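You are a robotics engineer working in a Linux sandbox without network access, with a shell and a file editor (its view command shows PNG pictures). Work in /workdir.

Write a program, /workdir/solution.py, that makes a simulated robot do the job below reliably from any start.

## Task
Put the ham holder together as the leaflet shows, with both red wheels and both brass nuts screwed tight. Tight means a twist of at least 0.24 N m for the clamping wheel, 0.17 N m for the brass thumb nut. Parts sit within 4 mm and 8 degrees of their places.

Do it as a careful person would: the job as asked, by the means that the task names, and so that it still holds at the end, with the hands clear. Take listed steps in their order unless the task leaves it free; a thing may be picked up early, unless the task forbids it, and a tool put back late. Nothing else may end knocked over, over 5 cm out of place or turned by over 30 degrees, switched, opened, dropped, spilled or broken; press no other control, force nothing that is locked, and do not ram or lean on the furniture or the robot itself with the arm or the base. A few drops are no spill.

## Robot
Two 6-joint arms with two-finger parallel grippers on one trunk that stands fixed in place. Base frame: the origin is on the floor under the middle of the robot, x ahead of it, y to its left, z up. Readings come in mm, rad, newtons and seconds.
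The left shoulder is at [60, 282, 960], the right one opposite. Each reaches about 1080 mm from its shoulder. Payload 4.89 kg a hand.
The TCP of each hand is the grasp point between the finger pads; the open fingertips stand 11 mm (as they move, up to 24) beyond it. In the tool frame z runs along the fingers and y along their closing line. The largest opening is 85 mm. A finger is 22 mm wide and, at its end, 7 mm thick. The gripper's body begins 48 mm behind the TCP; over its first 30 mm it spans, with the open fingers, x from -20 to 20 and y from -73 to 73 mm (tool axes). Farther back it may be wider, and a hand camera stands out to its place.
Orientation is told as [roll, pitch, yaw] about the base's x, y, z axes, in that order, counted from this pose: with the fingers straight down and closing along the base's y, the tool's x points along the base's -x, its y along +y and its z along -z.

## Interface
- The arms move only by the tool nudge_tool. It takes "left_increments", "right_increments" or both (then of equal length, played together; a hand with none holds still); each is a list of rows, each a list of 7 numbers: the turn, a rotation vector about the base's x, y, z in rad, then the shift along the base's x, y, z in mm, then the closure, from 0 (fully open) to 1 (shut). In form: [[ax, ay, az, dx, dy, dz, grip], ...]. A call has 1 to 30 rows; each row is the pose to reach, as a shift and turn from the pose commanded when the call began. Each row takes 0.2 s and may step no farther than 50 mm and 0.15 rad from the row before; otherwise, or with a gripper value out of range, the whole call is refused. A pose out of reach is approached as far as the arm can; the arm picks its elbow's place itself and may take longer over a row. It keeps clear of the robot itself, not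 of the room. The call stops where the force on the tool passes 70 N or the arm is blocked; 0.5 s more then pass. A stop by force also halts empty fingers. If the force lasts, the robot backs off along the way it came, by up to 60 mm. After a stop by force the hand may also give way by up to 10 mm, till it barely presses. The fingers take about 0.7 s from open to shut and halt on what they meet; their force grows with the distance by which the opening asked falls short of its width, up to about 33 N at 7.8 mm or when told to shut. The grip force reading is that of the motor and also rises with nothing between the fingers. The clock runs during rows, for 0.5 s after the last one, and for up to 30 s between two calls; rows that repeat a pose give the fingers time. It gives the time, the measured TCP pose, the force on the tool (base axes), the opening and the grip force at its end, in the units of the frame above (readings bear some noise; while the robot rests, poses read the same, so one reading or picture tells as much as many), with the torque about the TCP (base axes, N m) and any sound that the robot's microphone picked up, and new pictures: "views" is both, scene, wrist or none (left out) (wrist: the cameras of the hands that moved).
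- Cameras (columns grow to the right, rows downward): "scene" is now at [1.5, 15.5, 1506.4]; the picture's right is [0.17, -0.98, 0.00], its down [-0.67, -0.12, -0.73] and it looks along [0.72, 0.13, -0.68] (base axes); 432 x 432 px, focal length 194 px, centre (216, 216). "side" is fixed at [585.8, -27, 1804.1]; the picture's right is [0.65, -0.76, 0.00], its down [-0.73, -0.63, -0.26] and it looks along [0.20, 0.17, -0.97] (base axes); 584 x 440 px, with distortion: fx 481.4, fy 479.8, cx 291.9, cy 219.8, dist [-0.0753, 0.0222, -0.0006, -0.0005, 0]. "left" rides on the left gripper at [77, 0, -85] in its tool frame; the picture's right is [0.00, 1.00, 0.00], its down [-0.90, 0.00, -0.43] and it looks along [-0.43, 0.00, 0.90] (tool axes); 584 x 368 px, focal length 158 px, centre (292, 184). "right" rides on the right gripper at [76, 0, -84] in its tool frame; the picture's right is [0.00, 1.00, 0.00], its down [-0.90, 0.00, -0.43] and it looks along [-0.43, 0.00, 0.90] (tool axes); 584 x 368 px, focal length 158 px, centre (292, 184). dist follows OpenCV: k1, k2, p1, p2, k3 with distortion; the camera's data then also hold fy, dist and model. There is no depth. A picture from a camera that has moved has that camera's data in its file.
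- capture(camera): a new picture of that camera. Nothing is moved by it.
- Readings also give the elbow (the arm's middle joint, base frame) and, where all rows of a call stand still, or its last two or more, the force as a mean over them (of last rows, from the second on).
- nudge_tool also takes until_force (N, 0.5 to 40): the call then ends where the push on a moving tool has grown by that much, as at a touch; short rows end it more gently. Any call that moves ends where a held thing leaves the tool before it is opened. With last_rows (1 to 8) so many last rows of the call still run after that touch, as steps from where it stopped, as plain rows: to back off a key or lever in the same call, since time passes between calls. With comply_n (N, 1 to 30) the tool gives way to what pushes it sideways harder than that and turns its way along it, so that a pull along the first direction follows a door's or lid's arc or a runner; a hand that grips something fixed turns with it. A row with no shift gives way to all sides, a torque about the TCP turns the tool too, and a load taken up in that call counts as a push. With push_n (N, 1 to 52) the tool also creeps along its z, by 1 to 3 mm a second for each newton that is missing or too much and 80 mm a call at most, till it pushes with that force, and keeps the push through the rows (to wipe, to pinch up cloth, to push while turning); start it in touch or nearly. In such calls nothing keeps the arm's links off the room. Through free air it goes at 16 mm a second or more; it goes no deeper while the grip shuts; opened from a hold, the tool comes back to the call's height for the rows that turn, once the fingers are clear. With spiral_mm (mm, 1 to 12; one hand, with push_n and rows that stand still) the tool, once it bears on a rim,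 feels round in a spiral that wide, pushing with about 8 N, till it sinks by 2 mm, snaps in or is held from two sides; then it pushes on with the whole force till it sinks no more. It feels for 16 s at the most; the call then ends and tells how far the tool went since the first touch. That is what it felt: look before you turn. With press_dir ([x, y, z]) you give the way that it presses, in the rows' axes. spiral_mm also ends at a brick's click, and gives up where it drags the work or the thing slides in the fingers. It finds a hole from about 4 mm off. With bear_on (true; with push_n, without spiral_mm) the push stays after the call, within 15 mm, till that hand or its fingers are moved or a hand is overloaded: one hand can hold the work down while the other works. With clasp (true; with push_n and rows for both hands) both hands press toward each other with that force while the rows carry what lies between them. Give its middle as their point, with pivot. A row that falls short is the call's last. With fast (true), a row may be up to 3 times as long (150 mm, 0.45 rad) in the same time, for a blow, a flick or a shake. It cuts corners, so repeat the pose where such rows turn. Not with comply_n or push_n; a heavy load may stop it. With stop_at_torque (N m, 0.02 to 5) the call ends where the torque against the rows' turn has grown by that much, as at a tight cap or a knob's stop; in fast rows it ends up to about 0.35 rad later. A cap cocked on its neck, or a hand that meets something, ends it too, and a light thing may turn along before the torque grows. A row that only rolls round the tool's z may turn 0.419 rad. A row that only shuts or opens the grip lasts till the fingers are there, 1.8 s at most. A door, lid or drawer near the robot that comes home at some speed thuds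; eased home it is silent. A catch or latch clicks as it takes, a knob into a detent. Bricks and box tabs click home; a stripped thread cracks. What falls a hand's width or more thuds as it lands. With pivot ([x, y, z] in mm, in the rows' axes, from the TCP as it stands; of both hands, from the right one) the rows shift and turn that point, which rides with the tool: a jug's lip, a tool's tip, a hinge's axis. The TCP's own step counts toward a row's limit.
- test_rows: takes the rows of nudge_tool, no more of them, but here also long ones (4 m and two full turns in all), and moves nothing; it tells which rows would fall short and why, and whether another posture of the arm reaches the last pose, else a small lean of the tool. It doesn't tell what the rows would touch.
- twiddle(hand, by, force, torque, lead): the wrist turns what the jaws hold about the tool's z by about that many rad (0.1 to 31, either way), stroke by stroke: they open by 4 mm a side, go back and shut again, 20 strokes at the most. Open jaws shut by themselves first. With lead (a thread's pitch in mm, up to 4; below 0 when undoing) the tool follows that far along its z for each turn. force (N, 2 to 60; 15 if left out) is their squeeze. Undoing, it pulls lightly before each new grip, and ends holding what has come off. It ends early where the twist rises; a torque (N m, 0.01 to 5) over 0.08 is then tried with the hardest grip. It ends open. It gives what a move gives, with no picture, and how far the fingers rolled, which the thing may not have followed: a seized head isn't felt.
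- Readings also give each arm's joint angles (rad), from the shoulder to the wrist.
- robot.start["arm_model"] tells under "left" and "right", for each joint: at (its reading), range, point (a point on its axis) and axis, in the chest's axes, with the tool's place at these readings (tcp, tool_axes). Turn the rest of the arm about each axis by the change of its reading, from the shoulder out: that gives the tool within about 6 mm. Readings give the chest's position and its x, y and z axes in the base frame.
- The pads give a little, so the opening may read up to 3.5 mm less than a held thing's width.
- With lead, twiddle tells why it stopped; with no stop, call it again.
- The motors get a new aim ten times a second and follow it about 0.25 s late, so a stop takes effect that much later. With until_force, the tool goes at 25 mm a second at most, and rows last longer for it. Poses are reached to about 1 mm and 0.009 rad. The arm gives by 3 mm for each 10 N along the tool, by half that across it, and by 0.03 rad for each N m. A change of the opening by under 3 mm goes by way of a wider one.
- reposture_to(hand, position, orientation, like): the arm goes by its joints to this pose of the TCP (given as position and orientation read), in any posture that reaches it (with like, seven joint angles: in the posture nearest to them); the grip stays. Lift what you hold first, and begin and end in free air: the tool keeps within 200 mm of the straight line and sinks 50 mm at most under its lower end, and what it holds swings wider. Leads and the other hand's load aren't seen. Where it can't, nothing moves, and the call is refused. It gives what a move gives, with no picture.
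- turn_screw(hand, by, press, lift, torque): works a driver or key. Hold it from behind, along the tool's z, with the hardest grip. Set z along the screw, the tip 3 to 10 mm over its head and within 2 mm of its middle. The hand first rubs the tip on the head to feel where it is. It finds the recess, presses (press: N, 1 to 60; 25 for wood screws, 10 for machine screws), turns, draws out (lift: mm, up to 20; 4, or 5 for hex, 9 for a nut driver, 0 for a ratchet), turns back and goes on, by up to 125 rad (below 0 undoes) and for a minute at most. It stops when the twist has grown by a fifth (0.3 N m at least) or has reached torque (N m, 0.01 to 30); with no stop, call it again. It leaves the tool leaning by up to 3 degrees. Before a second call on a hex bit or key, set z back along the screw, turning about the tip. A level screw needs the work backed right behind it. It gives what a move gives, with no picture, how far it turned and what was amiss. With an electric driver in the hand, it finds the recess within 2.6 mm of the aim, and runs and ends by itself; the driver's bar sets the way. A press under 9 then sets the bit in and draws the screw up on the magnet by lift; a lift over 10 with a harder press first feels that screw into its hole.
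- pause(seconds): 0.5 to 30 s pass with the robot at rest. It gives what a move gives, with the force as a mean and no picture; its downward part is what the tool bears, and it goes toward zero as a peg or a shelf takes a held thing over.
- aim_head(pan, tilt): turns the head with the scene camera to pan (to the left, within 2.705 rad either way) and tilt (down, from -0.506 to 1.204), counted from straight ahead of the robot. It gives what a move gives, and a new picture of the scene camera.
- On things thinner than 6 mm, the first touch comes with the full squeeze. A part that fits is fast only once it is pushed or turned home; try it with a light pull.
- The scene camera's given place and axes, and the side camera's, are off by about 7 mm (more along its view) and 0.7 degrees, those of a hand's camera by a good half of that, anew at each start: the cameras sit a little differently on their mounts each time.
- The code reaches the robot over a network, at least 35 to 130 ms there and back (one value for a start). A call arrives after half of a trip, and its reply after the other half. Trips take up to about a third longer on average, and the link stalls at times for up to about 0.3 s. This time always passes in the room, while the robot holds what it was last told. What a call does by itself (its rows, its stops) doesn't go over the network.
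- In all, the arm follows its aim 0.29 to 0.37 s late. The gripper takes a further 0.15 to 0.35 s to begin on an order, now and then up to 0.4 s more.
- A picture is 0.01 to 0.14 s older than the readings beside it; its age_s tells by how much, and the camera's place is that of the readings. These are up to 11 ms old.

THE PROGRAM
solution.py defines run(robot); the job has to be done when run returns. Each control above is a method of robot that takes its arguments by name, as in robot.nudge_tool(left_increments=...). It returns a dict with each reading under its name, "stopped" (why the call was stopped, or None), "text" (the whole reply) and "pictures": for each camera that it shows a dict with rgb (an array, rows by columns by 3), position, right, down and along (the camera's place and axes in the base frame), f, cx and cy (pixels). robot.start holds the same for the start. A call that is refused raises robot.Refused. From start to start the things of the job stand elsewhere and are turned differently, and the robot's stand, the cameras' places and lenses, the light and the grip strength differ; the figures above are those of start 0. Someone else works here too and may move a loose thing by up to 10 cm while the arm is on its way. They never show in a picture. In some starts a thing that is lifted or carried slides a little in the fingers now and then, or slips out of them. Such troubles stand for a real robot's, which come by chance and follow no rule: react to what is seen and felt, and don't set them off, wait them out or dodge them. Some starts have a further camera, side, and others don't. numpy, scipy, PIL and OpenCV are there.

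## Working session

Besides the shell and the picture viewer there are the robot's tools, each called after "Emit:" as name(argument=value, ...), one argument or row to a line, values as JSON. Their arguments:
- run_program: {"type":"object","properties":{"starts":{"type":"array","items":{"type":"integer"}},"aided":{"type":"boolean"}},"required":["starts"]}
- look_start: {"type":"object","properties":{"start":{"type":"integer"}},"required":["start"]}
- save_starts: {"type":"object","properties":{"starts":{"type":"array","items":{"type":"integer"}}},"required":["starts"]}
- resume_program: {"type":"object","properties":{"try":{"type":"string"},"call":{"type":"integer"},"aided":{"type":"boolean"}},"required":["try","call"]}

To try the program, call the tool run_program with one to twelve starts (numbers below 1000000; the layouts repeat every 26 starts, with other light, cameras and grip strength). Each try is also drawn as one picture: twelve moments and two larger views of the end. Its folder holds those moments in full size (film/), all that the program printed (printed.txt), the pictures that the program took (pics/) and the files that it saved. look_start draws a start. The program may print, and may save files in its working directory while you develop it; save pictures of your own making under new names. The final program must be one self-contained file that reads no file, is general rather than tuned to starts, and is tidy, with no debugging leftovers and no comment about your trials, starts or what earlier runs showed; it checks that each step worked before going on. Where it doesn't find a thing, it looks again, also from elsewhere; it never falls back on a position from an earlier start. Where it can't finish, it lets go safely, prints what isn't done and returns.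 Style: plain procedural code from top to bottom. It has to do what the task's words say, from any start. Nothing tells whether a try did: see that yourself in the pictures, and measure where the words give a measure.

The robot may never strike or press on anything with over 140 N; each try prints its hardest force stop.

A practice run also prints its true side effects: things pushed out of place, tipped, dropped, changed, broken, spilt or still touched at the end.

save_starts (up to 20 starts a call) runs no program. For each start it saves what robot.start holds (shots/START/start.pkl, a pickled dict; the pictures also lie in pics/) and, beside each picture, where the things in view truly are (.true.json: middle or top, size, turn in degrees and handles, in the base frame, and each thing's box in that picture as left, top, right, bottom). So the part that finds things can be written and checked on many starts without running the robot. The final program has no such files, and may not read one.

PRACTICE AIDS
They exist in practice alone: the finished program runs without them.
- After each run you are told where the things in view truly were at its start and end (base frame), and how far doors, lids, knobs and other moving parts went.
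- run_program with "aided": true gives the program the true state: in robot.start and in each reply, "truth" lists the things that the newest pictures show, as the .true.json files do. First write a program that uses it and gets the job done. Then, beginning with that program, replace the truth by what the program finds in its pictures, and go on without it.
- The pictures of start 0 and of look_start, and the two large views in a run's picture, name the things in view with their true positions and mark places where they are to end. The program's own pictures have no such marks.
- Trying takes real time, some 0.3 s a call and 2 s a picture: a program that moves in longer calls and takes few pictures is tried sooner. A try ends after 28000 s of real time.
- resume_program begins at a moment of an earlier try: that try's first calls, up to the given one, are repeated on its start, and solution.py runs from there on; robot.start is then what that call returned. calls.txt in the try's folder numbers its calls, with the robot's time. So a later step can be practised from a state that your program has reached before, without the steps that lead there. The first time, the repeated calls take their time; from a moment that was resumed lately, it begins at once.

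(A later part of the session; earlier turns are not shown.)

```bash
cd /workdir; ls; wc -l src/*.py; cat build.py x5.py ed.py
```

```text
P.pkl
P2.pkl
ba.py
build.py
cal0.pkl
crop.py
dev.py
e1.py
e2.py
e3.py
ed.py
free.pkl
hook.py
lay.py
meas.py
meas2.py
meas3.py
mont.py
pics
pushes.py
runs
shots
show.py
sm.py
solution.py
sr.py
src
src_v1
src_v2
start0
t1.py
t10.py
t11.py
t12.py
t13.py
t14.py
t15.py
t16.py
t17.py
t2.py
t3.py
t4.py
t5.py
t6.py
t7.py
t8.py
t9.py
tabmap.py
tri.py
up.py
v
x1.py
x10.py
x2.py
x3.py
x4.py
x5.py
x6.py
x7.py
x8.py
x9.py
xc.py
xlib.py
  236 src/a_models.py
  215 src/b_vision.py
  294 src/c_search.py
  224 src/d_motion.py
  251 src/e_grasps.py
  343 src/f_steps.py
  169 src/g_run.py
 1732 total
import sys,glob,base64,zlib
src=''.join(open(f).read() for f in sorted(glob.glob('/workdir/src/[a-y]_*.py')))
if len(sys.argv)>1:
    src+=open('/workdir/hook.py').read()
    src+='BLOB=%r\n'%(base64.b64encode(zlib.compress(open(sys.argv[2],'rb').read())) if len(sys.argv)>2 else None)
    src+=open('/workdir/xc.py').read()+open(sys.argv[1]).read()
open('/workdir/solution.py','w').write(src);compile(src,'s','exec');print(len(src.split('\n')),'lines')
def run(robot):
    try:
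        if BLOB: restore(robot,BLOB)
        else:
            begin(Spy(robot));survey();checkpoint('0')
        for k,job in enumerate(STEPS):
            if not things[job['name']]['fitted']:
                do_step(job);checkpoint(str(k+1))
        park("left");print("ALL DONE",[round(t['twist'],2) for t in things.values() if 'twist' in t])
    except Exception as e:
        import traceback;traceback.print_exc(file=TRACE);print('FAILED',repr(e))
    finally: dump();TRACE.flush()
def sub(p,a,b,new):
    s=open(p).read();i=s.index(a);j=s.index(b,i) if b else len(s)
    open(p,'w').write(s[:i]+new+s[j:])
def rep(p,a,b):
    s=open(p).read();assert s.count(a)==1,(a,s.count(a));open(p,'w').write(s.replace(a,b))
A,B,C,D,E,F,G=['/workdir/src/'+n+'.py' for n in 'a_models b_vision c_search d_motion e_grasps f_steps g_run'.split()]
```

```bash
cd /workdir; cat src/a_models.py src/b_vision.py
```

```text
"""Put the ham holder together as its leaflet shows.

The hand cameras are calibrated on the parts themselves, and every part is located by fitting
its edge model to the pictures: on the table, in the fingers and again once it is in place.
The left hand does the fitting with its fingers upright. The board is slid to where that hand
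reaches all of it, and parts that lie out of its reach are first brought nearer.

Lengths are in mm, angles in rad, poses are 4 x 4 matrices in the base frame.
"""
from functools import lru_cache
from itertools import product

import cv2
import numpy as np
from scipy.fft import irfft2, rfft2
from scipy.ndimage import distance_transform_edt
from scipy.spatial import ConvexHull, cKDTree
from scipy.spatial.transform import Rotation


# ---------------------------------------------------------------- geometry

def pose(xyz=(0, 0, 0), turn=(0, 0, 0)):
    T = np.eye(4)
    T[:3, :3] = Rotation.from_rotvec(turn).as_matrix()
    T[:3, 3] = xyz
    return T


def flat(x, y, z, yaw=0.0):
    return pose((x, y, z), (0, 0, yaw))


def moved(T, points):
    return np.asarray(points, float) @ T[:3, :3].T + T[:3, 3]


def inv(T):
    return np.linalg.inv(T)


def yaw_of(T):
    return np.arctan2(T[1, 0] - T[0, 1], T[0, 0] + T[1, 1])


def tilt_of(T):
    return np.arccos(np.clip(T[2, 2], -1, 1))


def heading_of(T):
    """The yaw of a part's y axis, which stays level as the part is tipped."""
    return np.arctan2(-T[0, 1], T[1, 1])


def pitch_of(T):
    """By how much a part is tipped about its y axis, to the nearest quarter turn."""
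    quarters = round(np.arctan2(-T[2, 0], T[2, 2]) / (np.pi / 2))
    return np.pi if quarters == -2 else quarters * np.pi / 2


def slid(rest, T):
    """The pose rest, shifted and turned on the level so as to come nearest to T."""
    return flat(T[0, 3], T[1, 3], rest[2, 3], yaw_of(T @ inv(rest))) @ pose(-rest[:3, 3]) @ rest


def turn_of(T):
    return Rotation.from_matrix(T[:3, :3]).as_rotvec()


def wrap(angle, period=2 * np.pi):
    return (angle + period / 2) % period - period / 2


def length(v):
    return np.linalg.norm(v, axis=-1)


def unit(v):
    return v / (length(v)[..., None] + 1e-12)


# ---------------------------------------------------------------- shapes of the parts

def box(x0, x1, y0, y1, z0, z1):
    return np.array([(x, y, z) for x in (x0, x1) for y in (y0, y1) for z in (z0, z1)], float)


def ring(r, z, x=0.0, y=0.0, n=24):
    a = np.arange(n) * 2 * np.pi / n
    return np.c_[x + r * np.cos(a), y + r * np.sin(a), np.full(n, float(z))]


def peg(r, z0, z1, x=0.0, y=0.0, chamfer=0.0, n=24):
    rings = [ring(r, z0, x, y, n), ring(r, z1 - chamfer, x, y, n), ring(r - chamfer, z1, x, y, n)]
    return np.vstack(rings)


def mirrored(half_width, corners):
    """A (y, z) profile drawn out along x, and its mirror image."""
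    return [np.array([(x, side * y, z) for x in (-half_width, half_width) for y, z in corners], float)
            for side in (1, -1)]


def planes_of(points):
    return np.unique(ConvexHull(points).equations.round(6), axis=0)


def depth_in(planes, points):
    """How far points lie inside a convex solid; below 0 they are outside."""
    return -(points @ planes[:, :3].T + planes[:, 3]).max(1)


def hull_edges(points, spacing):
    """Samples along a convex solid's edges: place, tangent, both face normals, spacing."""
    hull = ConvexHull(points)
    rows = []
    for i, (corners, others) in enumerate(zip(hull.simplices, hull.neighbors)):
        for k, j in enumerate(others):
            a, b = hull.equations[i, :3], hull.equations[j, :3]
            if i < j and a @ b < 0.9999:
                p, q = points[np.delete(corners, k)]
                n = max(1, int(length(q - p) / spacing))
                rows += [[*(p + (q - p) * (m + 0.5) / n), *unit(q - p), *a, *b, length(q - p) / n]
                         for m in range(n)]
    return np.array(rows)


def hull_skin(points, spacing):
    """Evenly strewn samples of a convex solid's surface: place and normal."""
    hull = ConvexHull(points)
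    a, b, c = points[hull.simplices].transpose(1, 0, 2)
    area = np.cumsum(length(np.cross(b - a, c - a)) / 2)
    k = np.arange(max(12, int(area[-1] / spacing ** 2))) + 0.5
    face = np.searchsorted(area, k / len(k) * area[-1])
    u, v = np.sqrt(k * 0.7549 % 1)[:, None], (k * 0.5698 % 1)[:, None]
    return np.c_[a[face] * (1 - u) + b[face] * u * (1 - v) + c[face] * u * v, hull.equations[face, :3]]


def shape(colour, pieces, studs=(), rims=(), period=2 * np.pi, spacing=2.0, hollow=False):
    """The model of a part, from convex pieces, studs on them and the rims (r, z, x, y) of holes.

    period is the turn about its upright axis after which it looks the same. A hollow part is open
    within its last rim.
    """
    solids = [*pieces, *studs]
    planes = [planes_of(s) for s in solids]
    edges, skin = [], []
    for i, solid in enumerate(solids):
        e = hull_edges(solid, spacing if i < len(pieces) else 2.0)
        s = hull_skin(solid, 1.5 * spacing if i < len(pieces) else 4.0)
        for other in planes[:i] + planes[i + 1:]:
            e = e[depth_in(other, e[:, :3]) < -0.01]
            s = s[depth_in(other, s[:, :3]) < -0.01]
        edges.append(e)
        skin.append(s)
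    for r, z, x, y in rims:
        n = int(max(12, np.pi * r))
        up = np.tile([0.0, 0.0, 1.0 if z > 0 else -1.0], (n, 1))
        tangent = np.cross(up, ring(1, 0, n=n))
        edges.append(np.c_[ring(r, z, x, y, n), tangent, up, 0 * up, np.full(n, 2 * np.pi * r / n)])
    corners = np.vstack(solids)
    cloud = np.vstack([corners] + [s[:, :3] for s in skin])
    if hollow:
        cloud[length(cloud[:, :2]) < rims[-1][0], 2] = 0
    return dict(colour=colour, period=period, planes=planes, solids=solids, hollow=hollow, edges=np.vstack(edges),
                skin=np.vstack(skin[:len(pieces)]), cloud=cloud, corners=corners[ConvexHull(corners).vertices],
                radius=length(corners[:, :2]).max(), height=corners[:, 2].max())


# Each part has its origin in its underside; on the board, all x axes point to the rod's end.
BOARD_TOP, BOSS_X, STUD_TOP, POST_X, ROD_TOP = 24.0, -115.0, 45.0, 140.0, 169.0
HOLE_X, ARM_STUD_X, ARM_STUD_Y, ARM_STUD_TOP = 25.0, -50.0, 60.0, 64.0
DOWEL_IN_HOLDER, ROUND, ACROSS = 4.0, 1e-6, np.pi / 2
HOLES = {**dict.fromkeys(("post", "arm"), ((-HOLE_X, 0, 0), (HOLE_X, 0, 0))),
         **dict.fromkeys(("saddle", "bar"), ((0, -ARM_STUD_Y, 0), (0, ARM_STUD_Y, 0)))}

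SHAPES = {
    "board": shape(
        "wood", [np.vstack([box(-200 + i, 200 - i, -75 + i, 75 - i, 4.3 + z, BOARD_TOP - z)
                            for i, z in ((0, 3), (0.88, 0.88), (3, 0))])],
        studs=[box(BOSS_X - 9.8, BOSS_X + 9.8, -9.8, 9.8, BOARD_TOP, 29.5),
               peg(3.9, 29.5, STUD_TOP, BOSS_X, chamfer=0.7, n=16),
               peg(6, BOARD_TOP, 38, POST_X - HOLE_X, chamfer=1, n=16),
               peg(4, BOARD_TOP, ROD_TOP, POST_X + HOLE_X, chamfer=0.7, n=16)], spacing=4.0),
    "dish": shape("grey", [np.vstack([ring(58, 0, n=64), ring(66, 17, n=64)])],
                  rims=[(15, 3, 0, 0), (62.5, 17, 0, 0)], period=ROUND, spacing=3.0, hollow=True),
    "cradle": shape(
        "black", [*mirrored(20, [(10.9, 0), (10.9, 4), (42, 0), (42, 4)]),
                  *mirrored(20, [(42, 0), (42, 4), (76, 42), (76, 46)]),
                  box(10.9, 20, -10.9, 10.9, 0, 4), box(-20, -10.9, -10.9, 10.9, 0, 4)], period=np.pi),
    "wheel": shape("red", [peg(17, 6.7, 20, n=48), peg(13.6, 0, 6.7, n=36)], rims=[(4.45, 20, 0, 0)], period=ROUND),
    "nut": shape("brass", [peg(12.1, 5.3, 16, n=36), peg(8.6, 0, 5.3)], rims=[(3.4, 16, 0, 0)], period=ROUND),
    "holder": shape("white", [box(-20, 20, -20, 20, 0, 20)], period=np.pi / 2),
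    "dowel": shape("wood", [peg(6, 0, 32, chamfer=1)], period=ROUND, spacing=1.5),
    "post": shape("wood", [box(-45, 45, -20, 20, 0, 110)],
                  rims=[(6.4, 110, -HOLE_X, 0), (4.65, 110, HOLE_X, 0)], spacing=2.5),
    "arm": shape(
        "brown", [box(-34, 45, -20, 20, 0, 20), box(-66, -34, -75, 75, 0, 20)],
        studs=[peg(2.9, 20, ARM_STUD_TOP, ARM_STUD_X, y, chamfer=0.5, n=12) for y in (-ARM_STUD_Y, ARM_STUD_Y)],
        rims=[(6.35, 20, -HOLE_X, 0), (4.6, 20, HOLE_X, 0)]),
    "saddle": shape("wood", mirrored(14, [(0, 0), (0, 10), (36, 26), (75, 26), (75, 0)]),
                    rims=[(3.55, 26, 0, -ARM_STUD_Y), (3.55, 26, 0, ARM_STUD_Y)], period=np.pi),
    "bar": shape(
        "black", [box(-14, 14, -16, 16, 16, 21), *mirrored(14, [(16, 16), (16, 21), (36, 0), (36, 5)]),
                  *mirrored(14, [(36, 0), (36, 5), (75, 0), (75, 5)])],
        rims=[(3.6, 5, 0, -ARM_STUD_Y), (3.6, 5, 0, ARM_STUD_Y)], period=np.pi),
}


def tip_reach(gap):
    """How far the fingertips stand beyond the TCP."""
    return float(np.interp(gap, [0, 12, 25, 38.5, 51.4, 68.2, 85.3], [24, 24.4, 24, 22.8, 20.8, 16.8, 11.2]))


def finger_solids(gap):
    """Convex solids that hold the fingers, their links and the gripper's front: what its camera sees of it.

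    The hand's frame lies in the TCP, with z up along the gripper, y along the closing line
    and the camera toward -x.
    """
    tip, g, crank = -tip_reach(gap), gap / 2, 0.8 * (1 - gap / 85) - 0.12
    y, z = 30.6 + 32 * np.cos(crank), 83.5 - 32 * np.sin(crank)
    knuckle = box(-20, 20, g - 3, g + 31, tip + 52, tip + 62)
    finger = [np.vstack([box(-11, 11, g, g + 7.5, tip, tip + 38), box(-8, 8, g, g + 14, tip + 18, tip + 38)]),
              np.vstack([box(-14, 14, g, g + 22, tip + 38, tip + 42), knuckle]),
              np.vstack([knuckle, box(-20, 20, 14, 48, 52, 95)]),
              np.vstack([box(-13, 13, g + 20, g + 31, tip + 50, tip + 62), box(-13, 13, 30, y + 9, z - 8, z + 9)])]
    return [*finger, *(s * (1, -1, 1) for s in finger), box(-20, 20, -30, 30, 48, 95)]


@lru_cache(maxsize=None)
def hand_model(gap):
    """The fingers with the gripper's body, the box on its back, the camera and the wrist."""
    solids = [*finger_solids(gap), peg(41, 88, 150, n=12), box(0, 56, -22, 22, 72, 122),
              box(-102, 0, -24, 24, 68, 128), peg(48, 150, 290, n=12)]
    return dict(planes=[planes_of(s) for s in solids], corners=np.vstack(solids))


# ---------------------------------------------------------------- what the program knows

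HANDS = ("left", "right")
NOMINAL_TABLE = 740.0
state = {}       # robot, newest readings, table height, camera mounts, map of the table
things = {}      # name -> dict(kind, T, hand that holds it or None, fitted)


def thing(kind, T):
    return dict(kind=kind, T=T, hand=None, fitted=False, astray=False, tried=[])


def assembly():
    return [own for own in things.values() if own["fitted"]]


# ---------------------------------------------------------------- pictures

def camera_pose(picture):
    T = pose(picture["position"])
    T[:3, :3] = Rotation.from_matrix(np.c_[picture["right"], picture["down"], picture["along"]]).as_matrix()
    return T


def make_view(hand, picture, gap):
    told = camera_pose(picture)
    return dict(hand=hand, told=told, pose=told @ inv(state["mount"][hand]), gap=gap, f=picture["f"],
                centre=np.array([picture["cx"], picture["cy"]]) - 0.5,
                rgb=cv2.GaussianBlur(picture["rgb"].astype(np.float32), (0, 0), 0.6),
                fingers=[planes_of(solid) for solid in finger_solids(gap)])


def camera_of(view):
    return view["told"] @ state["correction"][view["hand"]]


def project(view, points):
    """Pixels of points, and whether they lie within the picture."""
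    local = moved(inv(camera_of(view)), points)
    pixel = view["centre"] + view["f"] * local[..., :2] / np.maximum(local[..., 2:], 1.0)
    size = np.array(view["rgb"].shape[1::-1])
    return pixel, (local[..., 2] > 20) & (pixel > 2).all(-1) & (pixel < size - 3).all(-1)


def sample(image, pixels):
    pixels = np.asarray(pixels, np.float32)
    if pixels.ndim == 2:
        return sample(image, pixels[:, None])[:, 0]
    return cv2.remap(image, pixels[..., 0], pixels[..., 1], cv2.INTER_LINEAR, borderMode=cv2.BORDER_REPLICATE)


def behind(points, eye, solids, margin):
    """Which points the solids, grown by margin, hide from the eye."""
    hidden = np.zeros(len(points), bool)
    for planes in solids:
        a = points @ planes[:, :3].T + planes[:, 3] - margin
        b = planes[:, :3] @ eye + planes[:, 3] - margin
        s = a / (a - b + 1e-12)
        enters = np.where((a > 0) & (b <= 0), s, 0).max(1)
        leaves = np.where((a <= 0) & (b > 0), s, 1).min(1)
        hidden |= (enters < leaves) & ~((a > 0) & (b > 0)).any(1)
    return hidden


def in_sight(view, points, own, others):
    """Which points of the thing own are in the picture and not hidden by it, the fingers or others."""
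    eye = camera_of(view)[:3, 3]
    seen = project(view, points)[1]
    if not seen.any():
        return seen
    aim = unit(points[seen] - eye)
    index = np.flatnonzero(seen)
    blockers = [(view["pose"], view["fingers"], 1.0)]
    for other in [own] + [o for o in others if o is not own]:
        model = SHAPES[other["kind"]]
        middle = moved(other["T"], [0, 0, model["height"] / 2]) - eye
        near = length(np.cross(aim, middle)).min() < np.hypot(model["radius"], model["height"] / 2)
        if near and not (model["hollow"] and (other is own or own["fitted"] or own["hand"])):
            blockers.append((other["T"], model["planes"], -0.15 if other is own else -0.5))
    for T, solids, margin in blockers:
        index = index[~behind(moved(inv(T), points[index]), moved(inv(T), eye), solids, margin)]
    seen[:] = False
    seen[index] = True
    return seen


def visible_edges(view, own, others):
    """The edge samples of a thing that show in a view: rows of its model, and which are outline."""
    edges = SHAPES[own["kind"]]["edges"]
    to_eye = moved(inv(own["T"]), camera_of(view)[:3, 3]) - edges[:, :3]
    a, b = (to_eye * edges[:, 6:9]).sum(1), (to_eye * edges[:, 9:12]).sum(1)
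    rim = ~edges[:, 9:12].any(1)
    outline = np.where(rim, a > 0, a * b < 0)
    crease = (a > 0) & (b > 0) & ((edges[:, 6:9] * edges[:, 9:12]).sum(1) < 0.75)
    index = np.flatnonzero(outline | crease)
    index = index[in_sight(view, moved(own["T"], edges[index, :3]), own, others)]
    edges, outline = edges[index], outline[index]
    if outline.any() and not outline.all():
        pixel = project(view, moved(own["T"], edges[:, :3]))[0]
        apart = outline | (cKDTree(pixel[outline]).query(pixel)[0] > 3)
        edges, outline = edges[apart], outline[apart]
    return edges, outline


def match_edges(view, own, edges, span):
    """For each edge sample, the picture's edge found across it within about span pixels."""
    points = moved(own["T"], edges[:, :3])
    pixel = project(view, points)[0]
    step = project(view, points + 0.1 * edges[:, 3:6] @ own["T"][:3, :3].T)[0] - pixel
    along = unit(step)
    across = np.c_[-along[:, 1], along[:, 0]]
    s = np.arange(-span - 1.5, span + 1.51, 0.25)
    line = pixel[:, None] + s[:, None] * across[:, None]
    profile = sum(sample(view["rgb"], line + w * along[:, None]) for w in (-0.8, 0, 0.8)) / 3
    slope, s = length(profile[:, 4:] - profile[:, :-4]), s[2:-2]
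    peak = (slope[:, 1:-1] >= slope[:, 2:]) & (slope[:, 1:-1] > slope[:, :-2])
    merit = peak * np.minimum(slope[:, 1:-1], 60) * np.exp(-0.5 * (s[1:-1] / span) ** 2)
    best = merit.argmax(1) + 1
    contrast = slope[np.arange(len(best)), best] * (merit.max(1) > 0)
    share = np.clip(slope - 0.7 * contrast[:, None], 0, None) * (abs(s - s[best, None]) < 1.01)
    offset = (share * s).sum(1) / (share.sum(1) + 1e-9)
    extent = np.minimum(length(step) * 10 * edges[:, 12], 3.0)
    return dict(points=points, across=across, offset=offset, extent=extent,
                sure=np.clip((contrast - 4) / 16, 0, 1))


def slopes(view, match, frame):
    """Change of the matched samples' offsets as they shift along and turn about the axes of frame."""
    camera = camera_of(view)
    local = moved(inv(camera), match["points"])
    n = match["across"]
    grad = np.c_[n, -(n * local[:, :2]).sum(1) / local[:, 2]] * view["f"] / local[:, 2:]
    grad = grad @ camera[:3, :3].T @ frame[:3, :3]
    return np.c_[grad, np.cross(moved(inv(frame), match["points"]), grad)]


def robust_step(J, offset, weight, stiffness, strain, scale):
    """Weighted least squares that discounts outliers, with springs to a first guess."""
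    x = np.zeros(J.shape[1])
    for _ in range(8):
        w = weight / (1 + ((offset - J @ x) / scale) ** 2)
        H = J.T @ (J * w[:, None]) + np.diag(stiffness)
        x = np.linalg.solve(H, J.T @ (w * offset) - stiffness * strain)
    return x


LYING = (30, 30, 0.01, 1e-4, 1e-4, 0.5)      # freedom of a thing that lies flat: x, y, z and the turns
PLAY = (0.4, 0.4, 1e-3, 1e-5, 1e-5, 0.008)   # that of a part in its place
ON_PINS = (0.3, 0.3, 2, 0.004, 0.004, 0.003)  # that of one on the way there
ASKEW = (20, 20, 10, 0.2, 0.2, 0.3)          # that of one that leans on something


def best_of(fits):
    return max(fits, key=lambda f: f[0])


def fit(group, views, freedom=LYING, frame=None, spans=(6, 4, 2.5, 1.5, 1.5), focus=np.inf):
    """Move things as one till their edges meet those in the views; returns the share of outline found.

    freedom tells how far they may shift along and turn about the axes of frame. Edges farther
    than focus from its origin count less.
    """
    frame = pose(group[0]["T"][:3, 3]) if frame is None else frame
    stiffness, strain = 1 / np.array(freedom, float) ** 2, np.zeros(6)
    quality = 0.0
    for span in spans:
        rows = []
        for view, own in product(views, group):
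            edges, outline = visible_edges(view, own, things.values())
            if len(edges) > 3:
                m = match_edges(view, own, edges, span)
                nearness = 1 / (1 + (length(m["points"] - frame[:3, 3]) / focus) ** 3)
                rows.append(np.c_[slopes(view, m, frame), m["offset"], m["sure"], m["extent"], outline, nearness])
        if not rows:
            return 0.0
        rows = np.vstack(rows)
        J, (offset, sure, extent, outline, nearness) = rows[:, :6], rows[:, 6:].T
        x = robust_step(J, offset, sure * extent * nearness * (0.3 + 0.7 * outline), stiffness, strain, span / 3.5)
        strain += x
        for own in group:
            own["T"] = frame @ pose(x[:3], x[3:]) @ inv(frame) @ own["T"]
        found = (abs(offset - J @ x) < 0.9) * np.minimum(2 * sure, 1)
        quality = (found * extent * outline).sum() / ((extent * outline).sum() + 5)
    return quality


def calibrate(views, spans):
    """Fit the cameras' mounts, the table's height and the places of all things to the views at once."""
    lying = [own for own in things.values() if own["kind"] != "dowel"]
    size = 13 + 3 * len(lying)
    stiffness = 1 / np.array(2 * [6, 6, 10, 0.02, 0.02, 0.02] + [30] + len(lying) * [30, 30, 0.5]) ** 2
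    strain = np.zeros(size)
    for span in spans:
        rows = []
        for view in views:
            first = 6 * HANDS.index(view["hand"])
            for k, own in enumerate(lying):
                edges, outline = visible_edges(view, own, things.values())
                if len(edges) > 3:
                    m = match_edges(view, own, edges, span)
                    J = np.zeros((len(edges), size))
                    J[:, first:first + 6] = -slopes(view, m, camera_of(view))
                    J[:, [13 + 3 * k, 14 + 3 * k, 12, 15 + 3 * k]] = \
                        slopes(view, m, pose(own["T"][:3, 3]))[:, [0, 1, 2, 5]]
                    rows.append(np.c_[J, m["offset"], m["sure"] * m["extent"] * (0.3 + 0.7 * outline)])
        rows = np.vstack(rows)
        x = robust_step(rows[:, :size], rows[:, -2], rows[:, -1], stiffness, strain, span / 3.5)
        strain[:13] += x[:13]
        for hand, dx in zip(HANDS, x[:12].reshape(2, 6)):
            state["correction"][hand] = state["correction"][hand] @ pose(dx[:3], dx[3:])
        state["table"] += x[12]
        for own, (dx, dy, turn) in zip(lying, x[13:].reshape(-1, 3)):
            own["T"] = pose((dx, dy, x[12])) @ own["T"] @ flat(0, 0, 0, turn)
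```

```bash
cd /workdir; cat src/c_search.py src/d_motion.py
```

```text
# ---------------------------------------------------------------- searching by colour

CELL = 3.0
MAP_X, MAP_Y = 520 + CELL * np.arange(240), -510 + CELL * np.arange(480)
MAP = np.dstack([*np.meshgrid(MAP_X, MAP_Y, indexing="ij"), np.zeros((len(MAP_X), len(MAP_Y)))])


def ramp(value, start, end):
    return np.clip((value - start) / (end - start), 0, 1)


def paint(view, corners, mask):
    """Mark in mask what a convex solid covers in the picture."""
    pixel, inside = project(view, corners)
    if inside.any():
        cv2.fillConvexPoly(mask, cv2.convexHull(np.clip(pixel, -3000, 3000).astype(np.int32)), 1)


def colours_of(view):
    """How well each pixel matches each colour, judged against the blue of the table."""
    if "colours" not in view:
        rgb = view["rgb"]
        blue = rgb[(rgb[..., 2] > 1.25 * rgb[..., 0]) & (rgb[..., 2] > 40)]
        if len(blue) > 3000:
            state["blue"][view["hand"]] = np.median(blue, 0)
        r, g, b = np.log((rgb + 8) / (state["blue"][view["hand"]] + 8)).transpose(2, 0, 1).astype(np.float32)
        warm, green, light = r - b, g - (r + b) / 2, (r + g + b) / 3
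        neutral, tinted = ramp(warm, 0.12, 0.25) * ramp(warm, 0.75, 0.6), ramp(warm, 0.5, 0.7)
        glare = ramp(rgb[..., :2].min(-1), 215, 245)
        hand = np.zeros(rgb.shape[:2], np.uint8)
        for solid in finger_solids(view["gap"]):
            paint(view, moved(view["pose"], np.minimum(solid, (99, 99, 80))), hand)
        view["colours"] = dict(
            table=ramp(warm, 0.22, 0.12) * ramp(abs(green), 0.12, 0.06),
            black=neutral * ramp(light, 0.25, -0.1), grey=neutral * ramp(light, -0.35, -0.05),
            white=neutral * ramp(light, 0, 0.25), red=ramp(green, -0.1, -0.2),
            wood=tinted * ramp(green, 0, 0.03) * ramp(green, 0.22, 0.15),
            brown=tinted * ramp(green, 0.04, 0.01) * ramp(green, -0.16, -0.1),
            brass=np.maximum(ramp(warm, 0.3, 0.5) * ramp(green, 0.08, 0.15), 0.7 * glare),
            open=1 - hand.astype(np.float32))
    return view["colours"]


def on_level(view, image, z):
    """A picture as it falls on the map at height z, and how much each cell of that counts."""
    camera = camera_of(view)
    if "weight" not in view:
        ray = MAP + (0, 0, state["table"]) - camera[:3, 3]
        steep = np.clip(-100 * ray[..., 2] / (ray ** 2).sum(-1), 0, 1)
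        view["weight"] = (steep ** 2 * (ray @ camera[:3, 2] > 20)).astype(np.float32)
    lens = np.c_[np.eye(3)[:, :2] * view["f"], [*view["centre"], 1]]
    cells = np.array([[0, CELL, MAP_X[0]], [CELL, 0, MAP_Y[0]], [0, 0, z], [0, 0, 1]])
    shown, seen = (cv2.warpPerspective(np.float32(layer), lens @ inv(camera)[:3] @ cells, MAP.shape[1::-1],
                                       flags=cv2.INTER_LINEAR | cv2.WARP_INVERSE_MAP)
                   for layer in (image, colours_of(view)["open"]))
    return shown, seen * view["weight"]


def covered_by(view, known):
    """The pixels of a view that these things cover."""
    mask = np.zeros(view["rgb"].shape[:2], np.uint8)
    for own in known:
        for solid in SHAPES[own["kind"]]["solids"]:
            paint(view, moved(own["T"], solid), mask)
    return cv2.dilate(mask, np.ones((3, 3)))


ALIKE = {"wood": "wood brass", "white": "white grey brass", "grey": "grey white black brass",
         "black": "black grey", "brown": "brown wood", "red": "red", "brass": "brass"}


def unexplained(view, colour, own):
    """Where a view shows a colour that none of the other known things accounts for."""
    alike = [o for o in things.values() if o is not own and colour in ALIKE[SHAPES[o["kind"]]["colour"]]]
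    return colours_of(view)[colour] * (1 - covered_by(view, alike))


def top_view(model, T, x, y):
    """The height of a model's top over points of the map; -inf beside it."""
    top = np.full(x.shape, -np.inf)
    for planes in model["planes"]:
        a, b, c, d = (planes @ inv(T)).T[..., None, None]
        z = -(a * x + b * y + d) / np.where(abs(c) < 1e-6, 1e-6, c)
        upper, lower = np.where(c > -1e-6, z, np.inf).min(0), np.where(c <= -1e-6, z, -np.inf).max(0)
        top = np.maximum(top, np.where(upper > lower, upper, -np.inf))
    return top


def candidates(own, views, rest, count=3):
    """The likeliest poses of a thing that lies as rest does, by its colour and its shape from above."""
    model = SHAPES[own["kind"]]
    radius = length(moved(rest, model["corners"])[:, :2]).max()
    cells = int(radius / CELL) + 5
    x, y = np.mgrid[-cells:cells + 1, -cells:cells + 1] * CELL
    top = np.maximum(top_view(model, rest, x, y), 0).astype(np.float32)
    around = cv2.dilate(top, np.ones((9, 9))) * (cv2.dilate(top, np.ones((3, 3))) == 0)
    weights = (top > 0) / (top > 0).sum() - 0.6 * (around > 0) / (around > 0).sum()
    level = np.round((top + around) / 8) * 8
    images = [unexplained(view, model["colour"], own) for view in views]
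    layers = []
    for z in np.unique(level):
        if abs(weights[level == z]).sum() > 0.03:
            shown, weight = np.stack([on_level(v, image, z) for v, image in zip(views, images)], 1)
            layer = (shown * weight).sum(0) / (weight.sum(0) + 0.003)
            layers.append((rfft2(layer), np.float32(weights * (level == z))))
    period = model["period"] if abs(rest[2, 2]) > 0.9 else np.pi if own["kind"] == "dowel" else 2 * np.pi
    yaws = np.arange(0, period, min(0.4, 12 / radius)) - period / 2
    scores = []
    for yaw in yaws:
        turn = cv2.getRotationMatrix2D((cells, cells), np.degrees(yaw), 1)
        spectrum = sum(layer * rfft2(cv2.warpAffine(kernel, turn, kernel.shape), MAP.shape[:2]).conj()
                       for layer, kernel in layers)
        scores.append(np.roll(irfft2(spectrum), (cells, cells), (0, 1)))
    score, best_yaw = np.max(scores, 0) * state["over_table"], yaws[np.argmax(scores, 0)]
    found = []
    for _ in range(count):
        cell = np.unravel_index(score.argmax(), score.shape)
        found.append((score[cell], flat(*MAP[cell][:2], 0, best_yaw[cell]) @ rest))
        score[length(MAP - MAP[cell]) < min(radius, 25)] = 0
    return found


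def colour_share(own, views):
    """The share of a thing's surface, as the views see it, that has its colour."""
    model = SHAPES[own["kind"]]
    skin = model["skin"][::len(model["skin"]) // 300 + 1]
    points, normals = moved(own["T"], skin[:, :3]), skin[:, 3:] @ own["T"][:3, :3].T
    shown = [np.zeros(4)]
    for view in views:
        facing = points[(unit(camera_of(view)[:3, 3] - points) * normals).sum(1) > 0.3]
        pixel = project(view, facing[in_sight(view, facing, own, things.values())])[0]
        if len(pixel):
            shown.append(sample(colours_of(view)[model["colour"]], pixel))
    return np.concatenate(shown).mean()


def freedom_of(own):
    standing_round = SHAPES[own["kind"]]["period"] == ROUND and abs(own["T"][2, 2]) > 0.9
    return LYING[:5] + (1e-4,) if standing_round else LYING


def best_views(own, views, count=3):
    """The views that show most of a thing."""
    corners = moved(own["T"], SHAPES[own["kind"]]["corners"])

    def worth(view):
        return project(view, corners)[1].mean() / length(camera_of(view)[:3, 3] - own["T"][:3, 3])

    return sorted(views, key=worth)[-count:]


def locate(own, views, rests, askew=False):
    """Find a thing anywhere on the table; returns how well the best pose matches, from 0 to 1, and that pose."""
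    found = [c for rest in rests for c in candidates(own, views, rest)]
    least, fits = max(0.15, 0.7 * max(score for score, _ in found)), [(0.0, own["T"])]
    for score, T in found:
        for flip in ((0, np.pi) if own["kind"] in ("board", "post") else (0,)) * int(score > least):
            own["T"] = T @ flat(0, 0, 0, flip)
            quality = fit([own], best_views(own, views), freedom_of(own))
            if askew:
                middle = own["T"] @ flat(0, 0, SHAPES[own["kind"]]["height"] / 2)
                quality = fit([own], best_views(own, views), ASKEW, middle, (10, 8, 6, 4, 4, 2.5, 1.5, 1.5)) - 0.05
                quality *= own["T"][2, 3] > state["table"] + 4
            fits.append((0.7 * quality + 0.3 * score, own["T"]))
    return best_of(fits)


def match(own, views, T, freedom):
    """The same for a thing that can only be at or next to the pose T."""
    own["T"] = T
    showing = best_views(own, views)
    quality = fit([own], showing, freedom, spans=(3, 2, 1.5))
    return 0.7 * quality + 0.3 * colour_share(own, showing), own["T"]


def toppled(kind, pitch):
    """The pose of a part that is tipped by pitch and rests on the table, with its middle over the origin."""
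    T = pose(turn=(0, pitch, 0)) @ flat(0, 0, -SHAPES[kind]["height"] / 2)
    return raised(T, state["table"] - min(T[2, 3], lowest_of(T, SHAPES[kind])))


FOUND = 0.65
PITCHES = {"dowel": (0, ACROSS), "wheel": (0, ACROSS, np.pi), "nut": (0, ACROSS, np.pi), "post": (0, ACROSS, -ACROSS)}


def shown_well(own, view):
    """Whether a view shows most of a thing from near by."""
    skin = SHAPES[own["kind"]]["skin"]
    points = moved(own["T"], skin[::len(skin) // 60 + 1, :3])
    near = length(camera_of(view)[:3, 3] - own["T"][:3, 3]) < 380
    return near and in_sight(view, points, own, things.values()).mean() > 0.3 and project(view, points)[1].mean() > 0.9


def search(own, views):
    """Find a thing that has gone astray: on its pins, in its holder, on the table, or on or against the board.

    Whatever sits on or in it has gone with it.
    """
    before, dowel, kind = own["T"], things["dowel"], own["kind"]
    riders = [o for o in things.values() if o is not own and (o["fitted"] and kind == "board"
              or o is dowel and kind == "holder" and length((dowel["T"] - before)[:3, 3]) < 8)]
    fits = [(0.0, before)]
    if "job" in own and length((before - goal_of(own))[:2, 3]) < 30:
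        fits += [match(own, views, raised(goal_of(own), height), ON_PINS)
                 for height in np.arange(0, own["job"]["entry"], 4)]
    if own is dowel:
        fits.append(match(own, views, raised(things["holder"]["T"], DOWEL_IN_HOLDER), freedom_of(own)))
    pitches = PITCHES.get(kind, (0,)) if own["tried"] else (0,)
    rests = [flat(0, 0, 0, np.pi) @ toppled(kind, pitch) for pitch in pitches]
    fits.append(locate(own, views, rests))
    if own["tried"] and best_of(fits)[0] < 0.85:
        fits.append(locate(own, views, [raised(rest, BOARD_TOP) for rest in rests]))
        fits.append(locate(own, views, [raised(rests[0], z) for z in (6, 14, 27)], askew=True))
    quality, T = best_of(fits)
    trace("  search", kind, np.array([f[0] for f in fits]), before[:3, 3], T[:3, 3], np.degrees(tilt_of(T)))
    own.update(astray=quality < FOUND, T=before if quality < FOUND else T)
    for rider in riders:
        rider["T"] = own["T"] @ inv(before) @ rider["T"]


def review(views):
    """Check the loose things that the views show well, and search the views for those that are gone."""
    for own in things.values():
        if not (own["hand"] or own["fitted"] or own["astray"] or own["kind"] == "dowel"):
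            showing, before = [view for view in views if shown_well(own, view)], own["T"]
            if showing:
                quality = fit([own], best_views(own, showing, 2), freedom_of(own), spans=(3, 1.5))
                own.update(astray=quality < 0.4, T=before)
                if quality < 0.6: trace("  review", own["kind"], quality)
    for own in things.values():
        if own["astray"] and not own["hand"]:
            search(own, views)


# ---------------------------------------------------------------- the map of the table

def bare_table(views):
    """The cells of the map where any of the views shows the table itself."""
    bare = np.zeros(MAP.shape[:2], bool)
    for view in views:
        shown, weight = on_level(view, cv2.erode(colours_of(view)["table"], np.ones((2, 2))), state["table"])
        bare |= (shown > 0.7) & (weight > 0.004)
    return bare


def largest_patch(mask):
    """The rectangle round the largest connected patch of a mask."""
    count, labels, stats, _ = cv2.connectedComponentsWithStats(np.uint8(mask))
    patch = np.zeros(mask.shape, np.uint8)
    if count > 1:
        cells = cv2.findNonZero(np.uint8(labels == 1 + stats[1:, cv2.CC_STAT_AREA].argmax()))
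        cv2.fillConvexPoly(patch, np.int32(cv2.boxPoints(cv2.minAreaRect(cells)).round()), 1)
    return patch > 0


def map_the_table(views):
    solid = cv2.morphologyEx(np.uint8(bare_table(views)), cv2.MORPH_OPEN, np.ones((5, 5)))
    state["over_table"] = largest_patch(solid)


def map_the_leaflet(views):
    """Take the large patch of the table that something other than a part hides for a steep heap."""
    masks = [cv2.dilate(covered_by(view, things.values()), np.ones((5, 5))) for view in views]
    hidden, weight = np.stack([on_level(view, mask, state["table"]) for view, mask in zip(views, masks)], 1)
    behind_part = np.take_along_axis(hidden, weight.argmax(0)[None], 0)[0] > 0.5
    unknown = state["over_table"] & ~bare_table(views) & ~behind_part
    heap = largest_patch(cv2.morphologyEx(np.uint8(unknown), cv2.MORPH_OPEN, np.ones((9, 9))))
    height = np.minimum(4 * distance_transform_edt(heap) * CELL, 300)
    state["clear"] = state["over_table"] & ~heap
    state["leaflet"] = (MAP + (state["table"] + height)[..., None] * (0, 0, 1))[::3, ::3][heap[::3, ::3]]


def footprint(own):
    mask = np.zeros(MAP.shape[:2], np.uint8)
    for solid in SHAPES[own["kind"]]["solids"]:
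        cells = (moved(own["T"], solid)[:, 1::-1] - MAP[0, 0, 1::-1]) / CELL
        cv2.fillConvexPoly(mask, cv2.convexHull(np.round(cells).astype(np.int32)), 1)
    return mask > 0


def at_map(image, points):
    cells = np.round((points[..., :2] - MAP[0, 0, :2]) / CELL).astype(int)
    return image[np.clip(cells[..., 0], 0, len(MAP_X) - 1), np.clip(cells[..., 1], 0, len(MAP_Y) - 1)]


def free_space(*without):
    """For each cell of the map, the distance to the table's edge or to the nearest thing."""
    free = state["clear"].copy()
    for own in things.values():
        if not own["hand"] and not any(own is other for other in without):
            free &= ~footprint(own)
    return distance_transform_edt(free) * CELL


# ---------------------------------------------------------------- the arms

class Trouble(Exception):
    """A step went wrong; the message says how."""


SIDE = {"left": 1, "right": -1}
SHOULDER = {hand: np.array([60.0, 420.0 * side, 960.0]) for hand, side in SIDE.items()}
ARM_SPAN, WRIST_OFFSET, WRIST_LINK, HAND_LENGTH, FULL_GAP = 817.0, 133.0, 100.0, 242.0, 85.3


def reading(hand, name):
    return np.array(state["readings"][f"{hand}_{name}"], float)


def hand_pose(hand):
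    T = pose(reading(hand, "position"))
    T[:3, :3] = Rotation.from_euler("xyz", reading(hand, "orientation")).as_matrix()
    return T


def load_of(hand):
    return next((own for own in things.values() if own["hand"] == hand), None)


def command(control, **arguments):
    reply = getattr(state["robot"], control)(**arguments)
    state["readings"].update(reply)
    for own in things.values():
        if own["hand"]:
            own["T"] = hand_pose(own["hand"]) @ own["in_hand"]
            if "left the tool" in (reply["stopped"] or "") or reading(own["hand"], "finger_gap") < own["gap"] - 4:
                own.update(hand=None, astray=True, T=flat(*own["T"][:2, 3], state["table"], heading_of(own["T"])))
                raise Trouble("it has slipped out of the fingers")
    return reply


def felt(hand):
    """The force and torque on a hand at rest."""
    command("pause", seconds=0.5)
    return np.r_[reading(hand, "ft_force"), reading(hand, "torque")]


def look(hand):
    picture = state["robot"].capture(camera=hand)["pictures"][hand]
    return make_view(hand, picture, float(reading(hand, "finger_gap")))


def raised(T, height):
    return pose((0, 0, height)) @ T


def way(corners, step):
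    """Poses along a path. The yaw is never taken the short way round, where the wrist has its stop."""
    coordinates = [np.r_[T[:3, 3], turn_of(flat(0, 0, 0, -yaw_of(T)) @ T)[:2], yaw_of(T)] for T in corners]
    poses = []
    for a, b in zip(coordinates, coordinates[1:]):
        n = int(max(length(b[:3] - a[:3]) / step, length(b[3:] - a[3:]) / 0.125)) + 1
        poses += [flat(*c[:3], c[5]) @ pose(turn=(c[3], c[4], 0)) for c in np.linspace(a, b, n + 1)[1:]]
    return poses


def follow(hand, poses, **options):
    """Take a hand through poses; returns why it stopped, or None."""
    while poses:
        here, batch, poses = hand_pose(hand), poses[:28], poses[28:]
        if length(batch[0][:3, 3] - here[:3, 3]) > 49 or length(turn_of(batch[0] @ inv(here))) > 0.148:
            return "it fell short"
        rows = [[*turn_of(T @ inv(here)).tolist(), *(T - here)[:3, 3].tolist(), state["grip"][hand]]
                for T in batch]
        stopped = command("nudge_tool", **{f"{hand}_increments": rows}, **options)["stopped"]
        if stopped:
            return stopped
    return None


def move(hand, *corners, step=40, **options):
    """Move a hand along straight lines."""
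    return follow(hand, way([hand_pose(hand), *corners], step), **options)


def set_opening(hand, opening):
    """Open or shut the fingers; returns the gap they come to."""
    state["grip"][hand] = float(np.clip(1 - opening / FULL_GAP, 0, 1))
    command("nudge_tool", **{f"{hand}_increments": [[0.0] * 6 + [state["grip"][hand]]] * 2})
    return float(reading(hand, "finger_gap"))


def home_in(hand, goal, tolerance=0.55):
    """Correct the hand till it, or the underside of what it holds, stands at goal.

    The arm moves in steps of about a millimetre and half a degree, which sets the tolerance.
    """
    load = load_of(hand)
    point = load["in_hand"][:3, 3] if load else np.zeros(3)
    for _ in range(5):
        here = hand_pose(hand)
        error = moved(goal, point) - moved(here, point)
        if abs(turn_of(goal @ inv(here))).max() > 0.007:
            move(hand, goal, step=10)
        elif abs(error * (1, 1, 0.6)).max() > tolerance:
            move(hand, pose(error) @ here, step=10)
        else:
            return


# ---------------------------------------------------------------- reach and room

def arm_at(hand, H):
    """For a pose of the hand: the joints from wrist to shoulder, the reach to spare and the wrist's roll."""
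    shoulder, wrist = SHOULDER[hand], moved(H, [0, 0, HAND_LENGTH])
    x, y, _ = wrist - shoulder
    heading = np.arctan2(y, x) + SIDE[hand] * np.arcsin(min(1, WRIST_OFFSET / np.hypot(x, y)))
    across = np.array([-np.sin(heading), np.cos(heading), 0])
    link = unit(np.cross(across, H[:3, 2]))
    housing = wrist - WRIST_LINK * link
    forearm = housing + SIDE[hand] * WRIST_OFFSET * across
    roll = np.arctan2(-H[:3, 1] @ link, H[:3, 0] @ link)
    return [wrist, housing, forearm, shoulder], ARM_SPAN - length(forearm - shoulder), roll


def spare_reach(hand, H):
    """How much farther the arm could stretch at this pose; below 0 it is not to be used."""
    _, spare, roll = arm_at(hand, H)
    wound_up = abs(roll) > 2.9 or abs(yaw_of(H)) > 3.08 or abs(roll - yaw_of(H)) > 2
    return -100.0 if wound_up else spare - 4


def spare_upright(x, y, z):
    """The same for the left hand, upright, at many points at once."""
    shoulder = SHOULDER["left"]
    level = np.sqrt(ARM_SPAN ** 2 - (z + HAND_LENGTH - shoulder[2]) ** 2)
    return np.hypot(level + WRIST_LINK, WRIST_OFFSET) - np.hypot(x - shoulder[0], y - shoulder[1]) - 4


def drawn_in(hand, H):
    """The pose, drawn toward the shoulder as far as is needed to reach it."""
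    for _ in range(3):
        joints, spare, _ = arm_at(hand, H)
        if spare >= 6:
            break
        H = pose(unit((joints[3] - joints[2]) * (1, 1, 0)) * (6 - spare)) @ H
    return H


def obstacles(*without):
    clouds = [moved(own["T"], SHAPES[own["kind"]]["cloud"]) for own in things.values()
              if not own["hand"] and not any(own is other for other in without)]
    return np.vstack(clouds + [state["leaflet"]])


def lowest_of(T, model):
    return moved(T, model["corners"])[:, 2].min()


def distance_to(T, model, cloud, limit=30.0):
    """The distance from a model at pose T to a cloud of points, up to limit."""
    local = moved(inv(T), cloud[cloud[:, 2] > lowest_of(T, model) - limit])
    near = ((local > model["corners"].min(0) - limit) & (local < model["corners"].max(0) + limit)).all(1)
    if not near.any():
        return limit
    return min(limit, *(-depth_in(planes, local[near]).max() for planes in model["planes"]))


def room(hand, H, gap, cloud):
    """The least distance from the hand and its arm to a cloud of points; below 0 they meet."""
    model = hand_model(round(gap))
    if lowest_of(H, model) < state["table"] - 1:
        return -1.0
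    least = distance_to(H, model, cloud)
    joints = arm_at(hand, H)[0]
    for a, b in zip(joints, joints[1:]):
        lowest = min(a[2], b[2]) - 55
        high = cloud[cloud[:, 2] > lowest - 30] - a
        share = np.clip(high @ (b - a) / length(b - a) ** 2, 0, 1)
        least = min(least, lowest - state["table"], length(high - share[:, None] * (b - a)).min(initial=99) - 55)
    return least


def free_way(hand, goal, gap):
    """The corners of the lowest way to goal that keeps clear of everything: out, up, across and down."""
    load, cloud, start = load_of(hand), obstacles(), hand_pose(hand)

    def room_at(H):
        if not load:
            return room(hand, H, gap, cloud)
        T, model = H @ load["in_hand"], SHAPES[load["kind"]]
        return min(room(hand, H, gap, cloud), distance_to(T, model, cloud), lowest_of(T, model) - state["table"])

    def clear(a, b, least):
        return all(room_at(drawn_in(hand, H)) > least for H in way([a, b], 12))

    tight = min(3, room_at(start) - 1.5, room_at(goal) - 1.5)
    exits = [start, start @ flat(0, 0, 45)] + [pose(step) @ start for r in (25, 50, 90) for step in ring(r, 8, n=8)]
    for out in exits:
        if out is not start and not clear(start, out, tight):
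            continue
        for margin, rise in product((20 if load else 22, 6), range(0, 300, 9)):
            z = max(out[2, 3], goal[2, 3]) + rise
            up, across = (raised(T, z - T[2, 3]) for T in (out, goal))
            if room_at(drawn_in(hand, up)) > margin and clear(across, up, margin) and clear(out, up, tight) \
                    and clear(across, goal, tight):
                corners = [start, out, up, across, goal]
                return [b for a, b in zip(corners, corners[1:]) if abs(a - b).max() > 1e-3]
    raise Trouble("there is no free way for the hand")


def travel(hand, goal, opening=None):
    """Take a hand to goal, or as near to it as the arm reaches."""
    corners = free_way(hand, goal, max(float(reading(hand, "finger_gap")), opening or 0))
    if opening is not None:
        state["grip"][hand] = 1 - opening / FULL_GAP
    poses = [drawn_in(hand, H) for H in way([hand_pose(hand), *corners], 30 if load_of(hand) else 40)]
    stopped = move(hand, *poses, step=48)
    if stopped or length((hand_pose(hand) - drawn_in(hand, goal))[:3, 3]) > 15:
        raise Trouble(f"the {hand} hand did not get through")


def park(hand):
    place = flat(540, 430 if hand == "left" else -300, state["table"] + 280)
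    if length((hand_pose(hand) - place)[:3, 3]) > 20:
        travel(hand, place)
```

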